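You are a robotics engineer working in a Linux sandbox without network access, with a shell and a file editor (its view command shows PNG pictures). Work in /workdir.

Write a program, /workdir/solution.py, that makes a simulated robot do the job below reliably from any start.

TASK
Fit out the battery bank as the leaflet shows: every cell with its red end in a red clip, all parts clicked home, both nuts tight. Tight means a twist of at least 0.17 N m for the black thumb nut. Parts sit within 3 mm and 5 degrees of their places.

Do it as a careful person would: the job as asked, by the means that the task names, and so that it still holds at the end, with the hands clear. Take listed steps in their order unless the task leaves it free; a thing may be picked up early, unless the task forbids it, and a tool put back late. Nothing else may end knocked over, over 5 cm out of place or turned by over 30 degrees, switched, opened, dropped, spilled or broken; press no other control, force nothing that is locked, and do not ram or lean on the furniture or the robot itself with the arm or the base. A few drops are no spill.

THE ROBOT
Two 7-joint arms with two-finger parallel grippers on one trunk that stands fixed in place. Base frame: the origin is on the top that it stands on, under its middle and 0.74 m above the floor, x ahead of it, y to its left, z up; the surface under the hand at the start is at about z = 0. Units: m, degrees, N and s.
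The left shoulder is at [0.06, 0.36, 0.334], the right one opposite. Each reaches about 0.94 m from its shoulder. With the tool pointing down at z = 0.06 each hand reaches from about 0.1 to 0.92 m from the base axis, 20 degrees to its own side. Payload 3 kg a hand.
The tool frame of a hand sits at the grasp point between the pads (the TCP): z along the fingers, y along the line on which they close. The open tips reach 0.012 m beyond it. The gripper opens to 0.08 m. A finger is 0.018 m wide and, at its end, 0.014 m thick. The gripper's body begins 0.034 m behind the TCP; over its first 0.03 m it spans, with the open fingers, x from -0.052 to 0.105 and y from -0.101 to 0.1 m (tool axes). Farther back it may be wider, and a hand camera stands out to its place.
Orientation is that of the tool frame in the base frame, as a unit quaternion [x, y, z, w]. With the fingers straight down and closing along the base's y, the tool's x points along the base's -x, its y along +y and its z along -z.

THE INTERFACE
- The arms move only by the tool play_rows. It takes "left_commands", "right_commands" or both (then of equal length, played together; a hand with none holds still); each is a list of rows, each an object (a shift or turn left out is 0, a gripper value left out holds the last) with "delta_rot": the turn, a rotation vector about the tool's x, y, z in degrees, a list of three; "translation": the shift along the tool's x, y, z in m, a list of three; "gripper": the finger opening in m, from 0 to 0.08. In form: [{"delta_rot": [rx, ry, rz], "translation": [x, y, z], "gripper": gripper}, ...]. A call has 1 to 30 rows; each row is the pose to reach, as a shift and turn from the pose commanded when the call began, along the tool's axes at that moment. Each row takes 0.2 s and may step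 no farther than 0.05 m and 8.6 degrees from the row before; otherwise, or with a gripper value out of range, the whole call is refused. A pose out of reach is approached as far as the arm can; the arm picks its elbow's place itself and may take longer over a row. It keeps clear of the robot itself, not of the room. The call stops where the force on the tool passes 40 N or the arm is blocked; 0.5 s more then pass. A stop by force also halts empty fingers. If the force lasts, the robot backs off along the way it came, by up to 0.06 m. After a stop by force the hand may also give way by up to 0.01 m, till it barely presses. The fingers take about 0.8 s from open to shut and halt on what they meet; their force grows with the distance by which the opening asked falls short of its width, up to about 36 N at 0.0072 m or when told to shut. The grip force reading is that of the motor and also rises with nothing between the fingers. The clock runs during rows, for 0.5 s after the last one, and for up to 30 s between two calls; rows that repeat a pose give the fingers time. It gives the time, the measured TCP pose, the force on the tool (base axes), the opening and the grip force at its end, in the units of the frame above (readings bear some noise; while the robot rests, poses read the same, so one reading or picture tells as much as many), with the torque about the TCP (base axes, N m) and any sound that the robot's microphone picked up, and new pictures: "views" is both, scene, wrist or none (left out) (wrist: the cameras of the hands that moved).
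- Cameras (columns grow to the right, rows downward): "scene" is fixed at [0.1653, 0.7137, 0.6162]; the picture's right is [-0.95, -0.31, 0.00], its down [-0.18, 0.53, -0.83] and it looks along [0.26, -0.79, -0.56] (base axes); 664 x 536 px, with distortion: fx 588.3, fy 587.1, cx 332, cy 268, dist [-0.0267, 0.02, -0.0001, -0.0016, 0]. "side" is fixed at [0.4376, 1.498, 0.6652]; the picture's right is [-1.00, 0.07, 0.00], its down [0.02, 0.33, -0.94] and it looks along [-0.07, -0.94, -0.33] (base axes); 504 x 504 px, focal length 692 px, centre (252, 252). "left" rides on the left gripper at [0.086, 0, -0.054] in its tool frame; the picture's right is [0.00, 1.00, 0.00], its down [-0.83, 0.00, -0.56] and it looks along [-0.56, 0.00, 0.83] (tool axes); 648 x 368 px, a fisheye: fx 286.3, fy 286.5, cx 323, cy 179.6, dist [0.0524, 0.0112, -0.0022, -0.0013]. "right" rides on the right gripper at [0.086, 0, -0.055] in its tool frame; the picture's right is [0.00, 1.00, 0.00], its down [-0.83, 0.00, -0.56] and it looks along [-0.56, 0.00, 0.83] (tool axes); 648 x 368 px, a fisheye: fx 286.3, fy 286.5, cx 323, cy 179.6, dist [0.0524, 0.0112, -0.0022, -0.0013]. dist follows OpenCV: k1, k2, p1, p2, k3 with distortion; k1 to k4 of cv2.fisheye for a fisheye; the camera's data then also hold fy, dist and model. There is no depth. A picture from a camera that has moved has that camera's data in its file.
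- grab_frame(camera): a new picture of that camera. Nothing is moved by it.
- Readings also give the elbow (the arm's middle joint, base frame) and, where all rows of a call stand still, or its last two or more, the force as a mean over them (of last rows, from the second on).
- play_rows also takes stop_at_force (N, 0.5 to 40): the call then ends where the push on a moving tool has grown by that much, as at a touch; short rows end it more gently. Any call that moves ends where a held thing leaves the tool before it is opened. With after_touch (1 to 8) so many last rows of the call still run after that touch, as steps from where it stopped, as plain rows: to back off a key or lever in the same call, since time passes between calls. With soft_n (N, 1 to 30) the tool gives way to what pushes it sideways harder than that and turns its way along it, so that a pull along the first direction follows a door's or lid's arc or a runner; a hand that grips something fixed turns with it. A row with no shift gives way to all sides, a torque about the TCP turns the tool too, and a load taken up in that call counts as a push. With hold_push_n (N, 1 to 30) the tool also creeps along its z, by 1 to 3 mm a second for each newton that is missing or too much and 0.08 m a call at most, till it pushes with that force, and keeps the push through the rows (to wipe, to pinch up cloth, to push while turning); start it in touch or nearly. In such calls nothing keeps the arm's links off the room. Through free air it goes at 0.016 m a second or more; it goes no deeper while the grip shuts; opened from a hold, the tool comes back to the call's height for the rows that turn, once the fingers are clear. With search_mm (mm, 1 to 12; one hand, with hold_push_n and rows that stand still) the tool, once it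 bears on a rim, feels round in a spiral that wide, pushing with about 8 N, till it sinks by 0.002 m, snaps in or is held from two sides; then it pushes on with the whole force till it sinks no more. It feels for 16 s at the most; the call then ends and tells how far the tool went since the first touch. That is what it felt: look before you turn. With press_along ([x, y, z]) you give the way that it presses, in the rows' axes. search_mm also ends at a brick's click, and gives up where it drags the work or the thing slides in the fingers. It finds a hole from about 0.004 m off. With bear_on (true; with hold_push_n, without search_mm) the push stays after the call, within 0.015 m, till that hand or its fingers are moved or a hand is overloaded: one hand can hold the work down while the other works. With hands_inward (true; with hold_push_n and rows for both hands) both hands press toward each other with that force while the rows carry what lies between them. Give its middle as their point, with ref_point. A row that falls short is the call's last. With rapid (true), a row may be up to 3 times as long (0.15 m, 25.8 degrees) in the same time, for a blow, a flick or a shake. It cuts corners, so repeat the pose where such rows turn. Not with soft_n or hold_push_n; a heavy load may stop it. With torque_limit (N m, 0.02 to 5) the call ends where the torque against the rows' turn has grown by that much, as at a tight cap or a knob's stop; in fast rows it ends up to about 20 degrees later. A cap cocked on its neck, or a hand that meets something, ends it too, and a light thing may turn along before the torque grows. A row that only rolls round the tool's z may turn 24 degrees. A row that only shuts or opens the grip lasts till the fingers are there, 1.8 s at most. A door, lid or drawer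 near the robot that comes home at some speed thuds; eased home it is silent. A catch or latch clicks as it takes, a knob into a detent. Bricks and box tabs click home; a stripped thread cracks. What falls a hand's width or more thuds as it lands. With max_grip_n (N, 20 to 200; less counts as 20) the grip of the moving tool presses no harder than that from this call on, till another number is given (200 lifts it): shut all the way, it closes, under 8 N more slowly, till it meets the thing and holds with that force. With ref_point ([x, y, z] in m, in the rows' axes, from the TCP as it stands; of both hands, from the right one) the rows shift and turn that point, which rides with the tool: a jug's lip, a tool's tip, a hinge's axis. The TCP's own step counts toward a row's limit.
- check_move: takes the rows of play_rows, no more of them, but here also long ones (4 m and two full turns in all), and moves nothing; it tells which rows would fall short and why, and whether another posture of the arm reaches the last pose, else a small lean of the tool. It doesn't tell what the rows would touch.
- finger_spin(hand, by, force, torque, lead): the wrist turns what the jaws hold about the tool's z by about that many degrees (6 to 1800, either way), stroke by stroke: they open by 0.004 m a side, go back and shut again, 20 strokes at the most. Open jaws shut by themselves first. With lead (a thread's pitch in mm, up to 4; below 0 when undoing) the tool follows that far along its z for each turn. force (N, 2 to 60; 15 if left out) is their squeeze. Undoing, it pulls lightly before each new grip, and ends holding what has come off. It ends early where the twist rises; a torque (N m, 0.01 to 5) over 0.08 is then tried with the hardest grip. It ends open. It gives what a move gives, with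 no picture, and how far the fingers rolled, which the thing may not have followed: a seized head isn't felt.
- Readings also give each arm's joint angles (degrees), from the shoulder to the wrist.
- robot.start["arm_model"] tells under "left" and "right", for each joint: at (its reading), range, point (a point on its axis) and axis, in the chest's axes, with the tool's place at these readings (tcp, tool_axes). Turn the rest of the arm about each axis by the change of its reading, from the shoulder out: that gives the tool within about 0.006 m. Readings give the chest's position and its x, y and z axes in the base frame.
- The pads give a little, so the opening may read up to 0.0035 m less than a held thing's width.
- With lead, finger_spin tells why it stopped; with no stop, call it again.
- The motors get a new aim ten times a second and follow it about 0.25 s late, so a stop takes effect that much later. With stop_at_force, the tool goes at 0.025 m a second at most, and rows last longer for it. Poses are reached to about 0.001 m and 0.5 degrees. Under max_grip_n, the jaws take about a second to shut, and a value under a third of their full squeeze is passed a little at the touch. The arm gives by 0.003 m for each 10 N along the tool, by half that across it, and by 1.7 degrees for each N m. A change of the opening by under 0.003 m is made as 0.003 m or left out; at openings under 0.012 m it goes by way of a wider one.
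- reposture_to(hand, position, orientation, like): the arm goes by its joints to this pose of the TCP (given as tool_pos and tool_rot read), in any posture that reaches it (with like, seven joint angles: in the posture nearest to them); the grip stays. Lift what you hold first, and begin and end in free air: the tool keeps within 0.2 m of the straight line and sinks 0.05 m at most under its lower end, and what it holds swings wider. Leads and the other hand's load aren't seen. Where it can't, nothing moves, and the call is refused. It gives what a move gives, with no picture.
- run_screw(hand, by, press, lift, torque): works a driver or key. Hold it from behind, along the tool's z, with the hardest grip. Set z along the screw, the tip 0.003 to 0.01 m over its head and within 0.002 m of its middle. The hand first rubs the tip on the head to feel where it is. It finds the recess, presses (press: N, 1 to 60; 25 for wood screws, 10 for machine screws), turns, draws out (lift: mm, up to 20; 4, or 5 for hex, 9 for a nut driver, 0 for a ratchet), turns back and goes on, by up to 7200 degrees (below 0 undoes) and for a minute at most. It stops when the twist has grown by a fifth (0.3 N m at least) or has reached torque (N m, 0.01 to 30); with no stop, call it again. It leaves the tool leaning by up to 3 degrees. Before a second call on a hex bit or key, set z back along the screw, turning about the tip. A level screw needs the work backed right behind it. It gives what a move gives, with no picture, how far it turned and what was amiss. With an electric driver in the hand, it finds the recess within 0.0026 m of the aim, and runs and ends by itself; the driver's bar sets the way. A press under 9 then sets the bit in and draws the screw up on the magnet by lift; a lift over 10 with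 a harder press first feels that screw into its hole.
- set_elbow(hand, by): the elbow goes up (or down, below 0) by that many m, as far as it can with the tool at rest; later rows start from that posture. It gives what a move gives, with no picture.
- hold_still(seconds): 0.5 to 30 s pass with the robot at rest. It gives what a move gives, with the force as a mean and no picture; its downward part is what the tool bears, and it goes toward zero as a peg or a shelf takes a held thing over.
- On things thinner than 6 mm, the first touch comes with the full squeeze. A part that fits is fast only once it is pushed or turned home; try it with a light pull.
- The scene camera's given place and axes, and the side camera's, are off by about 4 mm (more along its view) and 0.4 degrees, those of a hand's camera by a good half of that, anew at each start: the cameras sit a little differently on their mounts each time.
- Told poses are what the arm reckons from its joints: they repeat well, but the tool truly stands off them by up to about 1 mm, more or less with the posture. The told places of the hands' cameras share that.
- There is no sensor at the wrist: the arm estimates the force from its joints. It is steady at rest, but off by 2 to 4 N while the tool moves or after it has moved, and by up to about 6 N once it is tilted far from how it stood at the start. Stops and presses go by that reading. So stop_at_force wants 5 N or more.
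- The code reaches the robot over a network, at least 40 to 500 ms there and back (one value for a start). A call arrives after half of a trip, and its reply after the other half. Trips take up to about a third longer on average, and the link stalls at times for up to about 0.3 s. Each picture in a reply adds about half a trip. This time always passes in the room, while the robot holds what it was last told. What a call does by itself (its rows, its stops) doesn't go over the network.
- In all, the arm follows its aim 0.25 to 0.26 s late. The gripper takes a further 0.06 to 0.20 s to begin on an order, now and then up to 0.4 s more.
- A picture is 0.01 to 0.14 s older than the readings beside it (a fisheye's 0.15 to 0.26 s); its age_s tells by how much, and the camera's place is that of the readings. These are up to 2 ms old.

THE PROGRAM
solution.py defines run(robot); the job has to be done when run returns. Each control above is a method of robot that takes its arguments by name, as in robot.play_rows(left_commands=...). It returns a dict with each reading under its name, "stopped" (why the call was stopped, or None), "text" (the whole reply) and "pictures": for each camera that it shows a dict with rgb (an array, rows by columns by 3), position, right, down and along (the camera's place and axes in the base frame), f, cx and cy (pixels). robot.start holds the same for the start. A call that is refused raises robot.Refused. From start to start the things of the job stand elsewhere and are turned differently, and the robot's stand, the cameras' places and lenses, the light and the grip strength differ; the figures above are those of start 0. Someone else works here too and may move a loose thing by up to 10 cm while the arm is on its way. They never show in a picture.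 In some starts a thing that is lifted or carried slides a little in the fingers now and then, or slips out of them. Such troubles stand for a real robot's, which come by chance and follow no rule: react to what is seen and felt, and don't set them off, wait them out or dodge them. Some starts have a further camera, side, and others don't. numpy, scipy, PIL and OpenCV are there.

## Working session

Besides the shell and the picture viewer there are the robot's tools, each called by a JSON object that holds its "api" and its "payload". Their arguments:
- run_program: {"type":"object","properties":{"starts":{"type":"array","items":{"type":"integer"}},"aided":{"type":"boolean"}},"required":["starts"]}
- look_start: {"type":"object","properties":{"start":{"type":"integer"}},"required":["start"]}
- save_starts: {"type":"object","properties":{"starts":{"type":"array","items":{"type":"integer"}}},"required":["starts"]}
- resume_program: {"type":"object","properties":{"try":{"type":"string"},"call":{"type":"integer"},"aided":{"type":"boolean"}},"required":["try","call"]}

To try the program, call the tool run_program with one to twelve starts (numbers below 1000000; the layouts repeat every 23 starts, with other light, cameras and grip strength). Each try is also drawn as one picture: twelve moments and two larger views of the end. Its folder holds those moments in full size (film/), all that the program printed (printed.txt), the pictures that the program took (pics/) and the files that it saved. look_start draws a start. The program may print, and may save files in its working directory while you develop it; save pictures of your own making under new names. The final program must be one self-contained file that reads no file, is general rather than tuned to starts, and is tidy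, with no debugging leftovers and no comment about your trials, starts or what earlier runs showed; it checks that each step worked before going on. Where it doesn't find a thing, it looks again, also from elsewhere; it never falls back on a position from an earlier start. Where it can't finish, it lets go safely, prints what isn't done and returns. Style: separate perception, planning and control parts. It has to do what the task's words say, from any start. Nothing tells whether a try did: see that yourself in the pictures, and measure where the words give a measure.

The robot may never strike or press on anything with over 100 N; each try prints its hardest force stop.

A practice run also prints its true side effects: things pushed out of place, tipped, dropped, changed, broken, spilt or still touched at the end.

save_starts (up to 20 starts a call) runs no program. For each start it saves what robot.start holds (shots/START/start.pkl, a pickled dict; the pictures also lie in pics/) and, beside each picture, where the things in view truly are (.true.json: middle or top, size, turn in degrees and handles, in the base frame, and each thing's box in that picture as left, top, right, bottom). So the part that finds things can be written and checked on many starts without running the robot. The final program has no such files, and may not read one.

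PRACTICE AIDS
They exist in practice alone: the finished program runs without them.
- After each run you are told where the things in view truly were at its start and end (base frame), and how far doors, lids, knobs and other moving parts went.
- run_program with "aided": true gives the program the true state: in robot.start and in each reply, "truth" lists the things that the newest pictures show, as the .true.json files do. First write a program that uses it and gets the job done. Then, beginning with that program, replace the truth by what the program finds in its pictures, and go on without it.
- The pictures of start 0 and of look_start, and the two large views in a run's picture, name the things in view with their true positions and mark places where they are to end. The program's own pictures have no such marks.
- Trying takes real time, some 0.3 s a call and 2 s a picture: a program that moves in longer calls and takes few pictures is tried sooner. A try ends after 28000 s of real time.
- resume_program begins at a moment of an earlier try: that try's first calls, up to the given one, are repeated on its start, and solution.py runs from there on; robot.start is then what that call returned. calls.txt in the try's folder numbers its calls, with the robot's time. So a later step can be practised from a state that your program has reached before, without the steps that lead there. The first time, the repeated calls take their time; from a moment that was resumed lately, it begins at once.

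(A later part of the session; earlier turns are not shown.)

```bash
cd /workdir && cat src/42_clearance.py src/44_routes.py src/46_grasps.py
```

```text
FINGER_REACH = 0.012
FULL_OPENING = 0.08
# The hand in its tool frame (mm): x, y and z spans, and the room that each piece wants round it.
# The fingers' pieces are given for one finger, with y from its pad.
HAND_PIECES = (((-19, 19), (-101, 101), (-60, -34), 4), ((-24, 24), (-101, 101), (-96, -55), 4),
               ((-54, -20), (-20, 20), (-88, -37), 4), ((72, 110), (-18, 18), (-82, -42), 4),
               ((20, 80), (-10, 10), (-100, -60), 4))
FINGER_PIECES = (((-9, 9), (0, 14), (-7, 12), 0), ((-9, 9), (2, 20), (-15, -7), 0.5),
                 ((-10.5, 10.5), (2, 26), (-34, -15), 0.5))
# The gaps that the robot keeps between its links, and between a link and a hand's boxes.
LINK_GUARD, HAND_GUARD = 0.022, 0.028
# The camera pole between the arms (base frame, mm).
POLE = [box_mm(np.eye(4), (-48, 48), (-48, 48), (0, 90)), box_mm(np.eye(4), (-112, 72), (-38, 38), (80, 115)),
        box_mm(shift(z=0.1) @ turn(EY, -12), (-28, 28), (-28, 28), (0, 560))]


def hand_boxes(opening, grown=True):
    """The hand's boxes in its tool frame for one or many openings, as a rule grown by the room that they want."""
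    spans = np.array([piece[:3] for piece in HAND_PIECES + FINGER_PIECES * 2], float) * MM
    room = np.array([piece[3] for piece in HAND_PIECES + FINGER_PIECES * 2]) * MM * grown
    side = np.repeat([0, 1, -1], [len(HAND_PIECES), len(FINGER_PIECES), len(FINGER_PIECES)])
    boxes = np.zeros(np.shape(opening) + (len(spans), 5, 3))
    boxes[..., :3, :] = np.eye(3)
    boxes[..., 3, :] = spans.mean(2)
    boxes[..., 3, 1] = side * (boxes[..., 3, 1] + np.asarray(opening)[..., None] / 2)
    boxes[..., 4, :] = np.diff(spans)[..., 0] / 2 + room[:, None]
    return boxes


def placed(boxes, frames):
    """Boxes (m, 5, 3) or (n, m, 5, 3) carried by frames (n, 4, 4)."""
    boxes = np.broadcast_to(boxes, (len(frames),) + np.shape(boxes)[-3:])
    out = boxes @ frames[:, None, :3, :3].swapaxes(-1, -2)
    out[..., 3, :] += frames[:, None, :3, 3]
    out[..., 4, :] = boxes[..., 4, :]
    return out


def point_gaps(points, boxes):
    """The distance from each point (..., 3) to each box (m, 5, 3); below 0 inside it."""
    axes = boxes[:, :3].reshape(-1, 3)
    local = (points @ axes.T).reshape(points.shape[:-1] + (len(boxes), 3))
    over = np.abs(local - np.einsum("mij,mj->mi", boxes[:, :3], boxes[:, 3])) - boxes[:, 4]
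    return np.sqrt((np.maximum(over, 0) ** 2).sum(-1)) + np.minimum(over.max(-1), 0)


def box_gaps(a, b):
    """For pairs of boxes: the widest gap along any separating axis; below 0 where they overlap."""
    R = a[:, :3] @ b[:, :3].swapaxes(1, 2)
    size = np.abs(R)
    t = np.einsum("nij,nj->ni", a[:, :3], b[:, 3] - a[:, 3])
    ha, hb = a[:, 4], b[:, 4]
    faces_a = np.abs(t) - ha - np.einsum("nij,nj->ni", size, hb)
    faces_b = np.abs(np.einsum("nij,ni->nj", R, t)) - hb - np.einsum("nij,ni->nj", size, ha)
    p, q = [1, 2, 0], [2, 0, 1]
    edges = (np.abs(t[:, q, None] * R[:, p] - t[:, p, None] * R[:, q])
             - ha[:, p, None] * size[:, q] - ha[:, q, None] * size[:, p]
             - hb[:, None, p] * size[:, :, q] - hb[:, None, q] * size[:, :, p])
    length = np.sqrt(np.maximum(1 - R ** 2, 0))
    edges = np.where(length > 0.05, edges / np.maximum(length, 0.05), -1)
    return np.maximum(np.maximum(faces_a.max(1), faces_b.max(1)), edges.max((1, 2)))


def least_gaps(movers, fixed, enough=0.03):
    """For each set of boxes (n, k, 5, 3): its least gap to any fixed box, up to the gap that is enough."""
    gaps = np.full(len(movers), enough)
    if len(fixed) and len(movers):
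        reach, middle = np.linalg.norm(movers[..., 4, :], axis=-1), movers[..., 3, :].mean((0, 1))
        fixed = fixed[point_gaps(middle, fixed) < (np.linalg.norm(movers[..., 3, :] - middle, axis=-1) + reach).max() + enough]
        row, piece, other = np.nonzero(point_gaps(movers[..., 3, :], fixed) - reach[..., None] < enough)
        np.minimum.at(gaps, row, box_gaps(movers[row, piece], fixed[other]))
    return gaps


def floor_gaps(movers):
    """For each set of boxes: the height of its lowest corner."""
    return (movers[..., 3, 2] - (np.abs(movers[..., :3, 2]) * movers[..., 4, :]).sum(-1)).min(-1)


def ball_gaps(movers, centres, radii):
    """For each set of boxes (n, k, 5, 3): its least gap to balls (m, 3) or to its own balls (n, m, 3)."""
    local = (centres[..., None, :, :] - movers[..., 3:4, :]) @ movers[..., :3, :].swapaxes(-1, -2)
    over = np.maximum(np.abs(local) - movers[..., 4:5, :], 0)
    return (np.sqrt((over ** 2).sum(-1)) - radii).min((1, 2))


def foot_boxes(model):
    under = frame(model.shoulder * [1, 1, 0])
    return [box_mm(under, (-155, 20), (-96, 96), (0, 22)), box_mm(under, (0, 60), (-62, 62), (0, 22))]


class Space:
    """What one arm has to keep clear of: boxes, its own column and the balls of the other arm."""

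    LINK_ROOM = 0.008
    MOVING = ArmModel.LINK >= 2
    COLUMN = (ArmModel.LINK <= 1) & (ArmModel.BALLS[:, 3] < -100)
    TRUNK, FOREARM = ArmModel.LINK <= 2, ArmModel.LINK >= 5
    BEHIND_WRIST = (ArmModel.LINK <= 4) | ((ArmModel.LINK == 5) & (ArmModel.BALLS[:, 3] < -60))

    def __init__(self, model, boxes, balls=np.zeros((0, 4))):
        self.model = model
        self.balls = np.r_[np.c_[model.forward(READY)[1][0], model.RADIUS][self.COLUMN], balls]
        self.other_balls = balls
        self.boxes = np.array(list(boxes) + POLE + foot_boxes(model))
        tops = self.boxes[:, 3, 2] + (np.abs(self.boxes[:, :3, 2]) * self.boxes[:, 4]).sum(1)
        self.tall = self.boxes[tops > 0.045]

    def beside(self, model, joints, load):
        """This space with another arm standing in it; load is that arm's boxes in its tool frame."""
        tools, balls = model.forward(joints)
        space = Space(self.model, list(placed(load, tools)[0]) + foot_boxes(model), np.c_[balls[0], model.RADIUS])
        space.boxes, space.tall = np.r_[self.boxes, space.boxes], np.r_[self.tall, space.tall]
        return space

    @staticmethod
    def guarded(gaps, guard):
        """The robot refuses to bring its bodies closer than a guard; beyond that, a little room is worth much."""
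        return 4 * (gaps - guard)

    def hand_room(self, tools, load, enough=0.03):
        """The clearance of a hand's boxes (in its tool frame) at each of the tool frames."""
        movers = placed(load, tools)
        room = np.minimum(least_gaps(movers, self.boxes, enough), floor_gaps(movers))
        return np.minimum(room, self.guarded(ball_gaps(movers, self.balls[:, :3], self.balls[:, 3]), HAND_GUARD))

    def link_room(self, joints, load):
        """The clearance of the arm's links, and of the hand from the arm itself, for each posture."""
        tools, balls = self.model.forward(joints)
        radius = self.model.RADIUS
        centres, size = balls[:, self.MOVING], radius[self.MOVING]
        room = (np.minimum(point_gaps(centres, self.tall).min(2), centres[..., 2] - 0.045) - size).min(1) - self.LINK_ROOM
        apart = np.linalg.norm(balls[:, self.TRUNK, None] - balls[:, None, self.FOREARM], axis=-1)
        gaps = (apart - radius[self.TRUNK, None] - radius[self.FOREARM]).min((1, 2))
        if len(self.other_balls):
            apart = np.linalg.norm(centres[:, :, None] - self.other_balls[:, :3], axis=-1)
            gaps = np.minimum(gaps, (apart - size[:, None] - self.other_balls[:, 3]).min((1, 2)))
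        own = ball_gaps(placed(load, tools), balls[:, self.BEHIND_WRIST], radius[self.BEHIND_WRIST])
        return np.min([room, self.guarded(gaps, LINK_GUARD), self.guarded(own, HAND_GUARD)], 0)

    def room(self, joints, load):
        return np.minimum(self.link_room(joints, load), self.hand_room(self.model.forward(joints)[0], load))


def surroundings(board, leaflet):
    """The boxes of the walls, of the things nearby and of the leaflet, or of all the room that it may stand in."""
    half = LEAFLET_WIDTH / 2 + 5
    boxes = [box_mm(board, *zone) for zone in KEEP_OUT]
    if leaflet is None:
        stand = board @ shift(0.225, -0.05) @ turn(EY, LEAFLET_LEAN)
        return boxes + [box_mm(stand, (-3, 160), (-half - 110, half + 110), (0, LEAFLET_HEIGHT + 4))]
    return boxes + [box_mm(leaflet, (0, 160), (-half, half), (0, 6)),
                    box_mm(leaflet @ turn(EY, LEAFLET_LEAN), (-3, 14), (-half, half), (0, LEAFLET_HEIGHT + 4))]


# How far the hand may move for one degree of each joint (m), and the seconds that a degree costs.
LEVERS = np.radians([0.7, 0.7, 0.5, 0.5, 0.25, 0.25, 0.13])
PACE = np.array([1.0, 1.0, 1.0, 1.0, 0.7, 0.7, 0.6]) / 25


def effort(a, b):
    """A measure of how long the arm takes from one posture to another."""
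    steps = np.abs(np.subtract(b, a)) * PACE
    return steps.max(-1) + 0.15 * steps.sum(-1)


class Router:
    """Finds a way through free air as postures to be passed on straight lines in joint space."""

    def __init__(self, space, load, start, goal, room, random):
        self.space, self.load, self.ends, self.room = space, load, np.array([start, goal]), room
        self.end_room = space.room(self.ends, load) - 0.002
        self.random = random

    def free(self, joints):
        """Whether all these postures have room; near its ends a way may have as little as they have."""
        away = np.abs(joints[:, None] - self.ends) @ LEVERS
        wanted = np.minimum((self.end_room + 0.08 * away).min(1), self.room)
        return (self.space.room(joints, self.load) >= wanted).all()

    def clear(self, a, b):
        line = np.linspace(a, b, int(np.abs(b - a) @ LEVERS / 0.025) + 3)[1:]
        return self.free(line[len(line) // 2 % 7::7]) and self.free(line)

    def route(self, straight=True):
        start, goal = self.ends
        way = [start, goal] if straight and self.clear(start, goal) else self.over_one() or self.grown()
        return way and self.hops(way)

    def over_one(self):
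        """A way over one posture, drawn from the middle of the straight way toward the ready posture."""
        start, goal = self.ends
        middles = start + (goal - start) * self.random.random((60, 1))
        pull = self.random.random((60, 1)) * np.array([0.3, 1, 1, 1, 0.7, 0.7, 0])
        middles += (READY - middles) * pull + self.random.normal(size=(60, 7)) * 12
        middles = middles[self.space.model.spare(middles) > 6]
        middles = middles[self.space.room(middles, self.load) > 1.5 * self.room]
        for middle in sorted(middles, key=lambda q: effort(start, q) + effort(q, goal))[:25]:
            if self.clear(start, middle) and self.clear(middle, goal):
                return [start, middle, goal]
        return None

    def grown(self):
        """A way found by two random trees that grow toward each other."""
        trees = [[[self.ends[0]]], [[self.ends[1]]]]
        low, high = self.space.model.limits.T

        def grow(tree, target, limit):
            branch = min(tree, key=lambda way: effort(way[-1], target))
            tip = branch[-1] + (target - branch[-1]) * min(1, limit / (effort(branch[-1], target) + 1e-9))
            if not self.clear(branch[-1], tip):
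                return None
            tree.append(branch + [tip])
            return tree[-1]

        for attempt in range(400):
            side = attempt % 2
            centre = READY if attempt % 3 == 0 else trees[side][self.random.integers(len(trees[side]))][-1]
            target = np.clip(centre + self.random.normal(size=7) * 35, low + 6, high - 6)
            mine = grow(trees[side], target, np.exp(self.random.uniform(-1.6, 1)))
            other = mine and grow(trees[1 - side], mine[-1], np.inf)
            if other:
                return self.shortened((mine + other[-2::-1])[::1 - 2 * side])
        return None

    def shortened(self, way):
        kept, at = [way[0]], 0
        while at < len(way) - 1:
            at = next(k for k in range(len(way) - 1, at, -1) if k == at + 1 or self.clear(way[at], way[k]))
            kept.append(way[at])
        return kept

    def hops(self, way):
        """The way's postures after the first, with more put in where the tool would swing wide or dip."""
        hops = []
        for a, b in zip(way, way[1:]):
            points = self.space.model.forward(np.linspace(a, b, 13))[0][:, :3, 3]
            swing = np.linalg.norm(points - np.linspace(points[0], points[-1], 13), axis=1).max()
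            if swing > 0.15 or points[:, 2].min() < points[[0, -1], 2].min() - 0.03:
                hops += self.hops([a, (a + b) / 2, b])
            else:
                hops.append(b)
        return hops
# ======================================================================================
# Planning: grasps
# ======================================================================================

class Grasps:
    """Ways to pinch a part: tool frames in the part's frame, with the width and the weakness of each."""

    # How far the fingertips reach over the faces, and how far beside their middle (mm).
    BITES = (4, 5.5, 7.5, 10, 13, 17)
    ASIDES = (0, -3, 3, -6, 6, -13, 13, -22, 22)

    def __init__(self, frames, widths, costs):
        self.frames, self.widths, self.costs = np.reshape(frames, (-1, 4, 4)), np.array(widths), np.array(costs)

    def __getitem__(self, chosen):
        return Grasps(self.frames[chosen], self.widths[chosen], self.costs[chosen])

    @staticmethod
    @functools.cache
    def of(kind):
        rows = []
        for pinch in (*kind.pinches, *kind.makeshift):
            axis, middle, size = pinch
            half, closing = np.array(size) / 2, np.eye(3)[axis]
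            makeshift = any(pinch is other for other in kind.makeshift)
            for angle, side, aside in itertools.product(range(0, 360, 15), (1, -1), Grasps.ASIDES):
                ahead = turn(closing, angle)[:3, :3] @ np.roll(closing, 1)
                across = np.cross(closing, ahead)
                if abs(aside) > max(np.abs(across) @ half - 7, 0):
                    continue
                ends = (np.array([-half, half]) - aside * across) / np.where(np.abs(ahead) < 1e-9, 1e-9, ahead)
                enter, leave = ends.min(0).max(), ends.max(0).min()
                for bite in Grasps.BITES:
                    if enter < leave and bite <= leave - enter + 7:
                        point = middle + aside * across + (enter + bite - FINGER_REACH / MM) * ahead
                        ideal = min(13, leave - enter + 3)
                        cost = abs(aside) / 12 + 0.12 * abs(bite - ideal) + 0.45 * max(min(7, ideal) - bite, 0) + 2 * makeshift
                        rows.append((aimed(point * MM, ahead, side * closing), size[axis] * MM, cost))
        grasps = Grasps(*zip(*rows))
        hands = placed(hand_boxes(grasps.widths + 0.001), grasps.frames)
        grasps = grasps[least_gaps(hands, np.array(kind.shape.boxes(np.eye(4))), 0.001) > 0]
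        twins = kind.twins[:max(len(kind.twins) // 2, 1)]
        return Grasps(twins[:, None] @ grasps.frames, np.tile(grasps.widths, len(twins)), np.tile(grasps.costs, len(twins)))


def swept(boxes, length):
    """The room that a hand's boxes take while it backs away along its z."""
    boxes = boxes.copy()
    boxes[..., 3, 2] -= length / 2
    boxes[..., 4, 2] += length / 2
    return boxes


def loaded(kind, grasp, width):
    """The boxes of a hand and of the part that it holds, in the tool frame."""
    return np.r_[hand_boxes(width), kind.shape.boxes(inv(grasp))]


def lean_of(tools):
    """The degrees by which tools lean from pointing straight down."""
    return np.degrees(np.arccos(np.clip(-tools[..., 2, 2], -1, 1)))


def bearing_of(T):
    """A key that is the same for frames that are turned alike."""
    return tuple(np.round(T[:3, 1:3].ravel() * 12 + 0.1).astype(int))
```

```bash
cd /workdir && cat src/48_plans.py src/48_tips.py src/49_viewpoints.py
```

```text
# ======================================================================================
# Planning: from where a part is to its place
# ======================================================================================

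HANDS = ("left", "right")
OTHER = {"left": "right", "right": "left"}


class Hold:
    """One hand's grasp on a part at one spot, and the straight way that the hand comes and goes by."""

    def __init__(self, hand, grasp, width, cost=0.0, tool=None, opening=None, ways=(), seats=False):
        self.hand, self.grasp, self.width, self.cost = hand, grasp, width, cost
        self.tool, self.opening, self.ways, self.seats = tool, opening, ways, seats
        self.way = self.path = self.room = None

    @property
    def hover(self):
        return moved(self.tool, self.way)

    def family(self):
        """Holds of one family are so alike that the arm reaches all of them or none."""
        return self.tool is not None and (self.hand, self.seats, bearing_of(self.tool))


class Planner:
    """Chooses grasps and postures that bring one part to its place, by way of the other hand if need be."""

    HOVER = 0.05
    SEAT_HOVER = 0.04
    PASS_OPENING = 0.011
    # The clearance wanted between two hands that pass a part, and the least that will do.
    PASS_ROOMS = (0.0035, 0.002)

    def __init__(self, models, boxes, joints, kind, place, barred=()):
        self.models, self.boxes, self.joints, self.kind, self.place = models, np.array(boxes), joints, kind, place
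        self.alone = {hand: Space(models[hand], boxes) for hand in HANDS}
        self.spaces = {hand: self.alone[hand].beside(models[OTHER[hand]], READY, hand_boxes(FULL_OPENING))
                       for hand in HANDS}
        self.grasps = Grasps.of(kind)
        self.unreached, self.barred = set(barred), barred

    def openings(self, tools, widths, spares, least, wanted):
        """For each tool frame: the best opening beyond the part's width (0 if none has the least room), and its cost."""
        openings, costs = np.zeros(len(tools)), np.full(len(tools), np.inf)
        for spare in spares:
            narrow = 60 * (spares[0] - np.minimum(spare, FULL_OPENING - widths))
            todo = np.flatnonzero((costs > narrow) & (widths + spares[-1] <= FULL_OPENING))
            wide = np.minimum(widths[todo] + spare, FULL_OPENING)
            room = least_gaps(placed(hand_boxes(wide), tools[todo]), self.boxes, 0.004)
            cost = np.where(room > least, narrow[todo] + 400 * np.maximum(wanted - room, 0), np.inf)
            better = cost < costs[todo]
            openings[todo[better]], costs[todo[better]] = wide[better], cost[better]
        return openings, costs

    def picks(self, pose):
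        """The holds on a part that lies at this pose, best first."""
        tools = pose @ self.grasps.frames
        keep = (lean_of(tools) < 66) & (np.abs(tools[:, 2, 1]) < 0.6)
        keep[keep] = floor_gaps(placed(hand_boxes(self.grasps.widths[keep]), tools[keep])) > 0.0008
        grasps, tools = self.grasps[keep], tools[keep]
        openings, tight = self.openings(tools, grasps.widths, (0.016, 0.010, 0.0065, 0.004), 0.0008, 0.003)
        costs = grasps.costs + (lean_of(tools) / 35) ** 2 + 4 * np.abs(tools[:, 2, 1]) + tight
        return [Hold(hand, grasps.frames[k], grasps.widths[k], costs[k], tools[k], openings[k],
                     (EZ * self.HOVER, unit(EZ * 0.5 - tools[k, :3, 2]) * self.HOVER))
                for k in np.argsort(costs) if openings[k] for hand in HANDS]

    def seatings(self, grasps, twins):
        """The ways to put the part in its place with these grasps: grasp number, tool, opening and cost."""
        tools = (self.place @ twins)[:, None] @ grasps.frames
        slant = np.abs(tools[..., 2, 1])
        off_middle = np.linalg.norm((tools[..., :3, 3] + 0.006 * tools[..., :3, 2] - self.place[:3, 3])[..., :2], axis=-1)
        allowed = ((lean_of(tools) < (4 if self.kind is NUT else 38)) & (off_middle < 0.016)
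                   & (slant < (0.2 if len(twins) > 1 or self.kind is not CELL else 0.01)) & (slant < slant.min(0) + 0.02))
        index = np.nonzero(allowed)[1]
        grasps, tools = grasps[index], tools[allowed]
        openings, tight = self.openings(tools, grasps.widths, (0.010, 0.006, 0.0025), 0.0002, 0)
        costs = grasps.costs + (lean_of(tools) / 18) ** 2 + 100 * off_middle[allowed] + tight / 2
        return [(index[k], tools[k], openings[k], costs[k]) for k in np.argsort(costs) if openings[k]]

    def seat(self, hand, grasp, width, tool, opening, cost):
        return Hold(hand, grasp, width, cost, tool, opening, (EZ * self.SEAT_HOVER,), seats=True)

    def seat_holds(self):
        return [self.seat(hand, self.grasps.frames[k], self.grasps.widths[k], *rest)
                for k, *rest in self.seatings(self.grasps, self.kind.twins[:1]) for hand in HANDS]

    def posture_costs(self, hand, postures, room):
        """What speaks against each posture: a long way, joints near their ends, a straight elbow, little room."""
        return (0.25 * effort(self.joints[hand], postures) + 0.15 * effort(READY, postures)
                + 0.12 * np.maximum(16 - self.models[hand].spare(postures), 0)
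                + 0.04 * np.maximum(70 - postures[:, 3], 0) + 40 * np.maximum(0.03 - room, 0))

    def path_along(self, space, joints, tools, load):
        """The postures by which an arm follows a row of tool frames from a posture, if it has room to."""
        path = space.model.follow(joints, tools)
        return path if path is not None and path[:, 3].min() > 36 and space.link_room(path, load).min() > 0 else None

    def find_path(self, space, hold):
        """Gives a hold the way and the postures by which the arm comes to it; returns their cost, or None."""
        load = hand_boxes(hold.opening)
        rows = [(way, np.array([moved(hold.tool, way * share) for share in np.linspace(0, 1, 5)])) for way in hold.ways]
        postures = space.model.postures(hold.tool, 1.5, 5)
        postures = postures[postures[:, 3] > 40]
        rows = [(way, tools) for way, tools in rows if len(postures) and space.hand_room(tools, load, 0.002).min() >= 0]
        if not rows:
            return None
        postures = postures[np.argsort(self.posture_costs(hold.hand, postures, 1))]
        postures = postures[np.unique(np.geomspace(1, len(postures), 40).round().astype(int)) - 1]
        room = space.link_room(postures, load)
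        costs = self.posture_costs(hold.hand, postures, room)
        for (way, tools), k in itertools.product(rows, [k for k in np.argsort(costs) if room[k] > 0.002][:7:3]):
            path = self.path_along(space, postures[k], tools, load)
            if path is not None:
                hold.way, hold.path = way, path[::-1]
                return costs[k]
        return None

    def reaches(self, hold):
        """Whether the arm can come to a hold on the bench; the hold then has its path."""
        if hold.tool is None or hold.path is not None:
            return True
        if hold.family in self.unreached:
            return False
        space = self.spaces[hold.hand]
        cost = self.find_path(space, hold)
        if cost is not None and self.kind is NUT and hold.seats:
            rolls = np.tile(hold.path[-1], (17, 1))
            rolls[:, 6] = np.linspace(*space.model.limits[6], 17)
            if space.room(rolls, hand_boxes(hold.opening)).min() <= 0:
                cost = hold.path = None
        if cost is None:
            self.unreached.add(hold.family)
            return False
        hold.cost += 0.4 * cost
        return True

    def passable(self, giver, frames, widths):
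        """For each of the grasps: the clearance of the two hands while it takes the part from the giver."""
        frames = inv(giver.grasp) @ frames
        coming = placed(swept(hand_boxes(np.minimum(widths + self.PASS_OPENING, FULL_OPENING)), self.HOVER), frames)
        room = least_gaps(coming, hand_boxes(giver.width), 0.006)
        fit = room > 0
        leaving = swept(hand_boxes(min(giver.width + self.PASS_OPENING, FULL_OPENING)), self.HOVER)
        room[fit] = np.minimum(room[fit], least_gaps(placed(hand_boxes(widths[fit]), frames[fit]), leaving, 0.006))
        for k in np.flatnonzero(fit) if self.barred else ():
            room[k] *= bearing_of(frames[k]) not in self.barred
        return room

    def in_air(self, hold, pose):
        """A hand's grasp on a part that is held out at this pose, as a hold that is come to from behind."""
        tool = pose @ hold.grasp
        return Hold(hold.hand, hold.grasp, hold.width, 0, tool, min(hold.width + self.PASS_OPENING, FULL_OPENING),
                    (-tool[:3, 2] * self.HOVER,))

    def find_path_beside(self, taking, joints):
        """Finds the taker's path while the giver stands in this posture."""
        return self.find_path(self.alone[taking.hand].beside(self.models[OTHER[taking.hand]], joints, np.zeros((0, 5, 3))), taking)

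    def meeting(self, giver, taker):
        """Where two hands pass the part: the giver's and the taker's hold there, with their paths."""
        first, second = (giver, taker) if giver.hand == "left" else (taker, giver)
        a, b = first.grasp[:3, 2], second.grasp[:3, 2]
        if a @ b > 0.9:
            return None
        own = inv(aimed(self.kind.middle, a + b + 1e-3 * first.grasp[:3, 0], b - a))
        found = []
        for height, ahead, side, roll, yaw, lean in MEETING_SPOTS:
            pose = shift(ahead, side + 0.4 * self.place[1, 3], height) @ turn(EZ, yaw) @ turn(EX, lean) @ turn(EY, 180 + roll) @ own
            holds = giving, taking = self.in_air(giver, pose), self.in_air(taker, pose)
            if any(h.family in self.barred or self.alone[h.hand].hand_room(h.tool[None], loaded(self.kind, h.grasp, h.opening))[0] < 0.025
                   for h in holds):
                continue
            giving.cost = self.find_path(self.spaces[giver.hand], giving)
            taking.cost = giving.cost and self.find_path_beside(taking, giving.path[-1])
            if taking.cost:
                taking.room = self.passable(giver, taker.grasp[None], np.array([taker.width]))[0]
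                found.append(holds)
                if len(found) == 3:
                    break
        return min(found, key=lambda holds: holds[0].cost + holds[1].cost, default=None)

    def taking_anew(self, giver, taking, pose):
        """The taker's hold now that the part is seen to be at this pose in the giver's hand; None if it no longer fits."""
        room = self.passable(giver, taking.grasp[None], np.array([taking.width]))[0]
        hold = self.in_air(taking, pose)
        if room > min(self.PASS_ROOMS[0], taking.room) - 0.0008 and self.find_path_beside(hold, self.joints[giver.hand]):
            return hold
        return None

    def direct(self, starts):
        """The best two holds by which the hand that has the part puts it in its place."""
        grasps = Grasps([s.grasp for s in starts], [s.width for s in starts], [s.cost for s in starts])
        found = {}
        for k, *rest in self.seatings(grasps, self.kind.twins):
            start = starts[k]
            seat = self.seat(start.hand, start.grasp, start.width, *rest)
            if found and (len(found) > 7 or rest[-1] > min(cost for cost, _ in found.values()) - 0.3):
                break
            if (start.family, seat.family) not in found and self.reaches(start) and self.reaches(seat):
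                found[start.family, seat.family] = seat.cost + start.cost - grasps.costs[k], [start, seat]
        return min(found.values(), key=lambda c: c[0], default=(0, None))[1]

    def passed_on(self, giver, least):
        """The best seat hold that can take the part from this hold, with the cost of doing so."""
        seats = [s for s in self.seat_holds if s.hand != giver.hand and s.family not in self.unreached]
        frames = (self.kind.twins[:, None] @ np.reshape([s.grasp for s in seats], (-1, 4, 4))).reshape(-1, 4, 4)
        seats = seats * len(self.kind.twins)
        room = self.passable(giver, frames, np.array([s.width for s in seats]))
        costs = np.array([s.cost for s in seats]) + 300 * (0.006 - room)
        for k in np.argsort(costs):
            if room[k] > least and self.reaches(seats[k]):
                seat = copy.copy(seats[k])
                seat.grasp = frames[k]
                return costs[k], seat
        return None

    def chains(self, starts, middles, least):
        """Chains with one pass from hand to hand, or with two over one of the middle grasps; best first."""
        found, tried = [], 0
        for start in starts:
            if tried > (8 if middles else 40) or (found and start.cost > min(found, key=lambda c: c[0])[0] - 1.5):
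                break
            inserter = start.hand if middles else OTHER[start.hand]
            if not any(s.hand == inserter and self.reaches(s) for s in self.seat_holds) or not self.reaches(start):
                continue
            tried += 1
            routes = [(start.cost, [start])]
            if middles:
                room = self.passable(start, middles.frames, middles.widths)
                costs = middles.costs + 300 * (0.006 - room)
                best = {bearing_of(middles.frames[k]): k for k in np.argsort(-costs) if room[k] > least}
                routes = [(start.cost + costs[k], [start, Hold(OTHER[start.hand], middles.frames[k], middles.widths[k])])
                          for k in sorted(best.values(), key=costs.__getitem__)[:14]]
            for cost, holds in routes:
                last = self.passed_on(holds[-1], least)
                if last:
                    found.append((cost + last[0], holds + [last[1]]))
            if middles and len(found) > 3:
                break
        return [holds for _, holds in sorted(found, key=lambda c: c[0])]

    def plan(self, starts):
        """The holds from one of these on to the part's place, and the first meeting of the hands, if any."""
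        holds = self.direct(starts) if starts else None
        if holds:
            return holds, None
        for least, middles in itertools.product(self.PASS_ROOMS, (None, self.grasps[self.grasps.costs < 1.3])):
            for holds in self.chains(starts, middles, least)[:8]:
                meeting = self.meeting(holds[0], holds[1])
                if meeting:
                    return holds, meeting
        return None, None


# Spots for passing a part, nearest first: height, x and y (m), then roll, yaw and lean (degrees).
MEETING_SPOTS = sorted(itertools.product((0.19, 0.24, 0.3), (0.38, 0.45), (0.0, -0.1, 0.1), (0, -35, 35, 70, -70), (0, -25, 25), (0, -20, 20)),
                       key=lambda s: 12 * s[0] + 4 * abs(s[1] - 0.38) + 6 * abs(s[2]) + (abs(s[3]) + 2 * abs(s[4]) + 2 * abs(s[5])) / 80)[:150]


# ======================================================================================
# Planning: drawing a part into the open with a fingertip, and setting a part down
# ======================================================================================

@functools.cache
def fingertip_frames():
    """Tool frames that have the lowest part of a fingertip at the origin, and the hand's opening at each."""
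    stances = [(0, 0, 0.0)] + [(lean, toward, opening) for lean in (12, 24, 36, 48)
                               for toward in (np.arange(0, 360, 90) + [[0], [22], [68]]).ravel()
                               for opening in ((0.0, FULL_OPENING) if toward % 90 else (0.0,))]
    frames = []
    for (lean, toward, opening), yaw in itertools.product(stances, range(0, 360, 15)):
        T = turn(EZ, yaw) @ turn(EY, 180) @ turn(turn(EZ, toward)[:3, 0], lean)
        frames.append((T @ frame(np.r_[np.sign(T[2, :2].round(6)) * (0.009, 0.014 + opening / 2), -FINGER_REACH]), opening))
    return tuple(map(np.array, zip(*frames)))


def top_of(thing):
    """The point of a part's upper side that lies over its middle."""
    over = thing.spot + EZ * 0.1
    return over - EZ * ray_depths(over, -EZ[None], np.array(thing.boxes(["body"])), np.zeros((0, 4))).min()


def touches_on(planner, thing, count=30):
    """Holds that set a fingertip on top of a part, best first."""
    frames, openings = fingertip_frames()
    tools, found = frame(top_of(thing)) @ frames, []
    room = np.array([planner.spaces[hand].hand_room(tools, hand_boxes(openings), 0.005) for hand in HANDS])
    costs = lean_of(tools) / 15 + 1.5 * (openings > 0) + 400 * (0.005 - room)
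    for side, k in zip(*np.unravel_index(np.argsort(costs, axis=None, kind="stable"), costs.shape)):
        hold = Hold(HANDS[side], None, 0.0, costs[side, k], tools[k], openings[k],
                    (EZ * planner.HOVER, unit(EZ - tools[k, :3, 2]) * planner.HOVER))
        if room[side, k] > 0.001 and hold.family not in planner.barred:
            cost = planner.find_path(planner.spaces[hold.hand], hold)
            if cost:
                hold.cost += 0.4 * cost
                found.append(hold)
                if len(found) == count:
                    break
    return sorted(found, key=lambda hold: hold.cost)


def can_stroke(planner, hold, stroke):
    """Whether the arm has room to make a level stroke from a hold and to lift off."""
    shifts = np.r_[np.linspace(0 * stroke, stroke, int(np.linalg.norm(stroke) / 0.012) + 2), [stroke + hold.way]]
    tools = np.array([moved(hold.tool, offset) for offset in shifts])
    space, load = planner.spaces[hold.hand], hand_boxes(hold.opening)
    return space.hand_room(tools, load, 0.002).min() > 0.001 and planner.path_along(space, hold.path[-1], tools, load) is not None


def crampedness(planner, boxes, frames, hands=HANDS):
    """For a part's boxes carried by each frame: its gap to other things, and how badly the hands get at it there."""
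    movers = placed(boxes, frames)
    spots = movers[:, 0, 3]
    gaps = least_gaps(movers, np.r_[planner.alone["left"].boxes, foot_boxes(planner.models["right"])])
    tall = point_gaps(spots * [1, 1, 0] + EZ * 0.07, planner.alone["right"].tall).min(1)
    away = {hand: np.linalg.norm((spots - model.shoulder)[:, :2], axis=1) for hand, model in planner.models.items()}
    near, far = np.min(list(away.values()), 0), np.min([away[hand] for hand in hands], 0)
    return gaps, (3 * np.maximum(1 - gaps / 0.026, 0) + 4 * np.maximum(1 - tall / 0.12, 0)
                  + 12 * np.maximum(1 - near / 0.31, 0) + 12 * np.maximum(far / 0.68 - 1, 0))


def drag_of(planner, thing):
    """A hold and a stroke that draw a part over the bench toward where it can be grasped; None if there are no such."""
    lengths = np.r_[0, 3, 7, 12:220:8] * MM
    bearings = np.radians(np.arange(0, 360, 5))
    strokes = np.c_[np.cos(bearings), np.sin(bearings), 0 * bearings][:, None] * lengths[:, None]
    frames = np.array([frame(stroke) for stroke in strokes.reshape(-1, 3)])
    gaps, cramped = (v.reshape(strokes.shape[:2]) for v in crampedness(planner, np.array(thing.boxes(["body"])), frames))
    free = np.logical_and.accumulate(gaps > min(gaps[0, 0], 0.003) - 0.0015, 1) & (cramped < cramped[0, 0] - 0.3)
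    if thing.kind is CELL:
        free &= np.abs(unit(strokes) @ thing.pose[:3, 1]) > 0.93
    touches = touches_on(planner, thing) if free.any() else []
    tried, found = [], []
    for stroke in strokes[free][np.argsort((cramped + lengths / 0.15)[free])]:
        if len(tried) == 40 or len(found) == 5:
            break
        if all(np.linalg.norm(stroke - other) > 0.2 * np.linalg.norm(stroke) for other in tried):
            tried.append(stroke)
            hold = next((hold for hold in touches if can_stroke(planner, hold, stroke)), None)
            if hold:
                found.append((hold, stroke))
                trial = copy.copy(planner)
                trial.unreached = set()
                if trial.plan(trial.picks(moved(thing.pose, stroke)))[0]:
                    return found[-1]
    return found[0] if found else None


def rest_for(planner, held, random):
    """A hold at which the hand, pointing down, sets what it has on an open part of the bench."""
    down = turn(EY, 180)
    height = max(-planner.kind.shape.lowest(down @ inv(held.grasp)), FINGER_REACH + 0.0015)
    spots = np.c_[random.uniform((0.05, -0.7), (0.65, 0.4), (1500, 2)), np.full(1500, height)]
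    tools = np.array([frame(spot) @ turn(EZ, 15 * random.integers(24)) @ down for spot in spots])
    gaps, cramped = crampedness(planner, np.array(planner.kind.shape.boxes(inv(held.grasp))), tools, [held.hand])
    for k in np.argsort(cramped + 9 * (gaps < 0.004))[:120]:
        hold = Hold(held.hand, held.grasp, held.width, 0, tools[k], min(held.width + 0.012, FULL_OPENING), (EZ * 0.07,))
        if gaps[k] > 0.004 and hold.family not in planner.barred and planner.find_path(planner.spaces[held.hand], hold):
            return hold
    return None


# ======================================================================================
# Planning: where to look from
# ======================================================================================

def in_sight(target, eyes, boxes, balls, width=0.012):
    """Whether a target is in free sight of each eye, past boxes and balls."""
    shares = np.geomspace(0.12, 0.9, 12)[:, None]
    points = target + (eyes[:, None] - target) * shares
    free = (point_gaps(points, boxes).min(2) > width * shares[:, 0]).all(1)
    if len(balls):
        free &= (np.linalg.norm(points[:, :, None] - balls[:, :3], axis=-1) - balls[:, 3]).min((1, 2)) > width
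    return free


def viewpoint(space, mount, load, joints, target, distance, rise, earlier, random):
    """A posture from which a hand camera sees the target, unlike the earlier cameras; with its cost.

    distance (m) and rise (degrees) tell how far off and how high above the target the camera should be.
    """
    count = 500
    bearing = random.uniform(0, 2 * np.pi, count)
    rises = np.radians(np.clip(rise + random.normal(size=count) * 11, 28, 89))
    toward = np.c_[np.cos(bearing) * np.cos(rises), np.sin(bearing) * np.cos(rises), np.sin(rises)]
    stretch = np.exp(np.abs(random.normal(size=count)) * 0.4)
    eyes = target + toward * (distance * stretch)[:, None]
    askew = random.uniform(-1, 1, (count, 2)) * [11, 24]
    across = unit(np.cross(random.normal(size=(count, 3)), toward))
    cameras = np.tile(np.eye(4), (count, 1, 1))
    cameras[:, :3, :3] = (np.stack([across, np.cross(across, toward), -toward], 2)
                          @ Rotation.from_euler("xy", askew - [3, 0], degrees=True).as_matrix())
    cameras[:, :3, 3] = eyes
    tools = cameras @ inv(mount)
    costs = 5 * np.log(stretch) + ((np.degrees(rises) - rise) / 16) ** 2 + (lean_of(tools) / 60) ** 2
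    for camera in earlier:
        apart = np.degrees(np.arccos(np.clip(toward @ unit(camera[:3, 3] - target), -1, 1)))
        rolled = np.degrees(np.arccos(np.clip(cameras[:, :3, 0] @ camera[:3, 0], -1, 1)))
        costs += 5 * np.maximum(1 - apart / (1.5 * (90 - rise) + 5), 0) + np.maximum(1 - rolled / 90, 0)
    usable = (space.hand_room(tools, load) > 0.022) & in_sight(target, eyes, space.boxes, space.balls)
    found = []
    for k in [k for k in np.argsort(costs) if usable[k]]:
        postures = space.model.postures(tools[k], 4, 8)
        postures = postures[postures[:, 3] > 42]
        trouble = 0.45 * effort(joints, postures) + 0.15 * effort(READY, postures)
        found += [(costs[k] + trouble[i], postures[i], k) for i in np.argsort(trouble)[:7:3]]
        if len(found) > 150:
            break
    for cost, posture, k in sorted(found, key=lambda f: f[0]):
        own = np.c_[space.model.forward(posture)[1][0], space.model.RADIUS][ArmModel.LINK < 6]
        if space.link_room(posture, load)[0] > 0.02 and in_sight(target, eyes[k:k + 1], space.boxes, own)[0]:
            return cost, posture
    return np.inf, None
```

```bash
cd /workdir && cat src/50_control.py src/52_crew.py src/54_finding.py
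```

```text
# ======================================================================================
# Control: one arm
# ======================================================================================

class Trouble(Exception):
    """A step did not go as it should."""


def as_list(values):
    return [float(v) for v in values]


class Arm:
    """One arm with its hand and camera. Poses are in the frame that both arms share."""

    def __init__(self, robot, hand):
        self.robot, self.hand = robot, hand
        self.model = ArmModel(robot.start, hand)
        self.offset, self.correction = np.zeros(3), np.eye(4)
        self.part = self.hold = None
        self.sounds = ""
        self.read(robot.start)
        self.mount = inv(self.told) @ View(robot.start["pictures"][hand]).told

    def read(self, reply, aim=None):
        """Takes in a reply. The arm stands off the pose that it aims at only while it presses on something."""
        hand = self.hand
        self.told = frame(reply[hand + "_tool_pos"], Rotation.from_quat(reply[hand + "_tool_rot"]).as_matrix())
        self.joints, self.width = np.array(reply[hand + "_joint angles"]), reply[hand + "_width"]
        self.force, self.stopped = np.array(reply[hand + "_ft_force"]), reply.get("stopped")
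        self.sounds += str(reply.get("heard") or "")
        self.aim = aim if aim is not None and not self.stopped and np.linalg.norm(self.force) > 5 else self.told
        return reply

    @property
    def pose(self):
        return moved(self.told, self.offset)

    @property
    def part_pose(self):
        return self.pose @ inv(self.hold.grasp)

    @property
    def load(self):
        """The boxes of the hand and of what it holds, in the tool frame."""
        return loaded(self.part, self.hold.grasp, self.width) if self.part else hand_boxes(self.width)

    def grips(self, width):
        """Whether the shut fingers are as far apart as a thing of this width keeps them."""
        return -0.004 < self.width - width < 0.002

    def hop(self, joints):
        """Goes to a posture by the joints; tells whether the robot took the order."""
        aim = moved(self.model.tool(joints), -self.offset)
        try:
            self.read(self.robot.reposture_to(hand=self.hand, position=as_list(aim[:3, 3]), like=as_list(joints),
                                              orientation=as_list(Rotation.from_matrix(aim[:3, :3]).as_quat())))
        except self.robot.Refused:
            return False
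        return True

    def play(self, steps, opening=None, **options):
        """Plays rows given as twists from the present aim; tells why they were stopped, if they were."""
        rows = [{"translation": as_list(step[:3]), "delta_rot": as_list(np.degrees(step[3:]))} for step in steps]
        if opening is not None:
            rows[0]["gripper"] = float(opening)
        aim = None if "hold_push_n" in options else self.aim @ twist(steps[-1])
        self.read(self.robot.play_rows(**{self.hand + "_commands": rows}, **options), aim)
        return self.stopped

    def line(self, *legs, **options):
        """Moves the tool along straight legs, each a pose and a speed (m/s); tells why it stopped short, if it did."""
        poses = [self.aim]
        for tool, speed in legs:
            start, step = poses[-1], untwist(inv(poses[-1]) @ moved(tool, -self.offset))
            count = int(max(np.linalg.norm(step[:3]) / (0.2 * speed), np.linalg.norm(step[3:]) / 0.07, 0.05) + 0.95)
            poses += [start @ twist(step * (k + 1) / count) for k in range(count)]
        for first in range(1, len(poses), 30):
            if self.play([untwist(inv(self.aim) @ pose) for pose in poses[first:first + 30]], **options):
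                break
        return self.stopped

    def grip(self, opening):
        self.play([np.zeros(6)], opening)

    def feel_for_hole(self, reach, push):
        """Bears straight down and feels round in a spiral till what the hand holds sinks in."""
        self.play([np.zeros(6)] * 3, hold_push_n=push, search_mm=reach / MM, press_along=as_list(-self.told[2, :3]))

    def spin(self, degrees, torque, pitch):
        """Turns what the jaws hold along a thread; returns how far the fingers rolled."""
        reply = self.robot.finger_spin(hand=self.hand, by=degrees, force=15, torque=torque, lead=np.sign(degrees) * pitch / MM)
        return self.read(reply).get("fingers rolled", 0)

    def look(self):
        view = View(self.robot.grab_frame(camera=self.hand)["pictures"][self.hand], self.hand)
        view.place(self.correction, self.offset)
        return view


# ======================================================================================
# Control: both arms over the bench
# ======================================================================================

class Crew:
    """Moves the two arms, one at a time, clear of each other and of what stands on the bench."""

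    def __init__(self, robot):
        self.arms = {hand: Arm(robot, hand) for hand in HANDS}
        self.models = {hand: arm.model for hand, arm in self.arms.items()}
        self.feet = POLE + [b for model in self.models.values() for b in foot_boxes(model)]
        self.bench = None
        self.random = np.random.default_rng(1)

    def other(self, arm):
        return self.arms[OTHER[arm.hand]]

    def space(self, arm, other_joints=None):
        """The room for free moves; they pass over the height of any loose part, seen or not."""
        other, bench = self.other(arm), self.bench
        boxes = bench.obstacles() + [box_mm(bench.board, *WORK_AREA, (0, TALLEST_PART))] if bench else []
        return Space(arm.model, boxes).beside(other.model, other.joints if other_joints is None else other_joints, other.load)

    def travel(self, arm, goal):
        """Takes an arm through free air to a posture."""
        space = self.space(arm)
        for attempt in range(8):
            router = Router(space, arm.load, arm.joints, goal, self.random)
            hops = router.route(straight=attempt < 2)
            if hops is None and attempt > 0:
                break
            for hop in hops or ():
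                if not router.clear(arm.joints, hop) or not arm.hop(hop):
                    break
                if arm.stopped:
                    raise Trouble(f"the {arm.hand} arm was stopped on its way: {arm.stopped}")
                if hop is hops[-1]:
                    return
        raise Trouble(f"the {arm.hand} arm has no way to where it is needed")

    def park(self, arm):
        if np.abs(arm.joints - READY)[:6].max() > 4:
            self.travel(arm, np.r_[READY[:6], np.clip(arm.joints[6], -45, 45)])

    def look_at(self, target, distance, rise, earlier=(), hands=HANDS):
        """Takes a picture of a spot from a new side, with whichever hand gets there best."""
        for _ in range(3):
            options = []
            for arm in (self.arms[hand] for hand in hands):
                cost, posture = viewpoint(self.space(arm, READY), arm.mount, arm.load, arm.joints, target, distance, rise,
                                          [view.pose for view in earlier], self.random)
                if posture is not None:
                    options.append((cost + 0.45 * effort(np.r_[self.other(arm).joints[:6], 0], READY), posture, arm))
            if options:
                _, posture, arm = min(options, key=lambda option: option[0])
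                with contextlib.suppress(Trouble):
                    self.park(self.other(arm))
                    self.travel(arm, posture)
                    return self.look(arm)
        return None

    def look(self, arm):
        """A picture from where the hand is, with what is known to stand in its way."""
        view = arm.look()
        view.hands = [b for a in self.arms.values()
                      for b in placed(hand_boxes(a.hold.width + 0.005 if a.part else a.width, False), a.pose[None])[0]]
        view.balls = np.concatenate([np.c_[a.model.forward(a.joints)[1][0], ArmModel.RADIUS][ArmModel.LINK < (7 if a is arm else 8)]
                                     for a in self.arms.values()])
        if self.bench:
            self.bench.furnish(view)
        return view


# ======================================================================================
# Control: looking for things
# ======================================================================================

class Finder:
    """Takes the hand cameras to where the bench wants looking at."""

    LOOKOUT = np.array([18.0, -33, 0, 126, 0, 121, 10])
    # Spots round the board (its frame, mm) from over which the whole bench is seen.
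    SURVEY = [(-170, 150), (170, 130), (-190, -150), (160, -180), (-120, -440), (170, -440)]

    def __init__(self, crew):
        self.crew = crew

    @property
    def bench(self):
        return self.crew.bench

    def look_at(self, spot, distance, rise, earlier=(), hands=HANDS):
        """A list of one picture of the bench round a spot, or an empty one if no camera gets there."""
        view = self.crew.look_at(np.r_[spot[:2], max(spot[2] + 0.022, 0.045)], distance, rise, earlier, hands)
        return [view] if view else []

    def take_bearings(self):
        """Finds the board and the leaflet, learns how the cameras sit, and takes stock of the parts."""
        crew, views = self.crew, []
        for arm in crew.arms.values():
            crew.park(arm)
        for swing in (0, 25, -35, 0):
            for arm in crew.arms.values():
                if swing:
                    crew.park(crew.other(arm))
                crew.travel(arm, self.LOOKOUT + swing * np.eye(7)[0])
                views.append(crew.look(arm))
            board = find_board(views)
            if board is not None and self.calibrate_on(board, views):
                break
        else:
            raise Trouble("the board is nowhere to be seen")
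        self.bench.spot_leaflet(views)
        for x, y in self.SURVEY:
            views += self.look_at(apply(self.bench.board, (x * MM, y * MM, 0)), 0.27, 78)
        self.bench.spot_leaflet(views)
        for view in views:
            self.bench.take_in(view)
        self.bench.take_stock()

    def calibrate_on(self, board, views):
        """Adds pictures of the board's marks to the views and sets both arms right by them; tells whether that worked."""
        crew = self.crew
        crew.bench, close = Bench(board, crew.feet), []
        for hand in HANDS:
            own = []
            for distance, rise in ((0.26, 75), (0.17, 62), (0.17, 62), (0.17, 62)):
                own += self.look_at(board[:3, 3], distance, rise, own, (hand,))
            close += own
        board, hands, counts = calibrate(views + close, board, {hand: arm.mount for hand, arm in crew.arms.items()})
        views += close
        if min(counts.values()) < 12:
            return False
        self.bench.board = board
        for hand, arm in crew.arms.items():
            arm.correction, arm.offset = hands[hand]
        for view in views:
            view.place(*hands[view.hand])
        return True

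    def inspect(self, thing):
        """Looks at a loose thing from close by till it is plain how it lies; returns it as now known, or None."""
        bench, views, found = self.bench, [], None
        for count in range(1, 6):
            for view in self.look_at(thing.spot, 0.13, 55, views):
                bench.take_in(view)
                views.append(view)
                if count > 1 and not shows(view, found or thing):
                    views, found = [view], None
            if views and (count >= thing.kind.looks or count == 1):
                found = bench.identify(thing.kind.colour, (found or thing).spot, views[-3:], True)
                if not found or (len(views) >= found.kind.looks and found.lead > 100):
                    break
        bench.loose.remove(thing)
        if not found:
            self.look_round(thing.spot)
            return None
        bench.loose = [other for other in bench.loose if other not in bench.clashes(found)] + [found]
        bench.review(found, views[-3:])
        return found

    def look_round(self, spot):
        """Takes stock anew round a spot where things have changed."""
        bench, views = self.bench, []
        bench.forget(spot, 0.13)
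        for _ in range(2):
            for view in self.look_at(spot, 0.24, 76, views):
                bench.take_in(view)
                views.append(view)
        bench.take_stock(region=bench.around(spot, 0.16))

    def find(self, kind):
        """A loose part of this kind, seen from close by."""
        bench, sweeps = self.bench, 0
        for _ in range(60):
            likely = [thing for thing in bench.loose
                      if thing.kind is kind or (thing.kind.colour == kind.colour and not thing.inspected)]
            if likely:
                thing = self.inspect(max(likely, key=lambda t: (t.kind is kind, t.credence)))
                if thing and thing.kind is kind:
                    return thing
                continue
            spot, want = bench.least_known(kind.colour)
            if want < 0.08:
                if sweeps == 2:
                    break
                sweeps += 1
                bench.forget(spot, np.inf)
            for view in self.look_at(spot, 0.24 - 0.03 * sweeps, 76 - 12 * sweeps):
                bench.take_in(view)
            bench.take_stock([kind.colour])
        raise Trouble(f"no {kind.name} is to be found")
```

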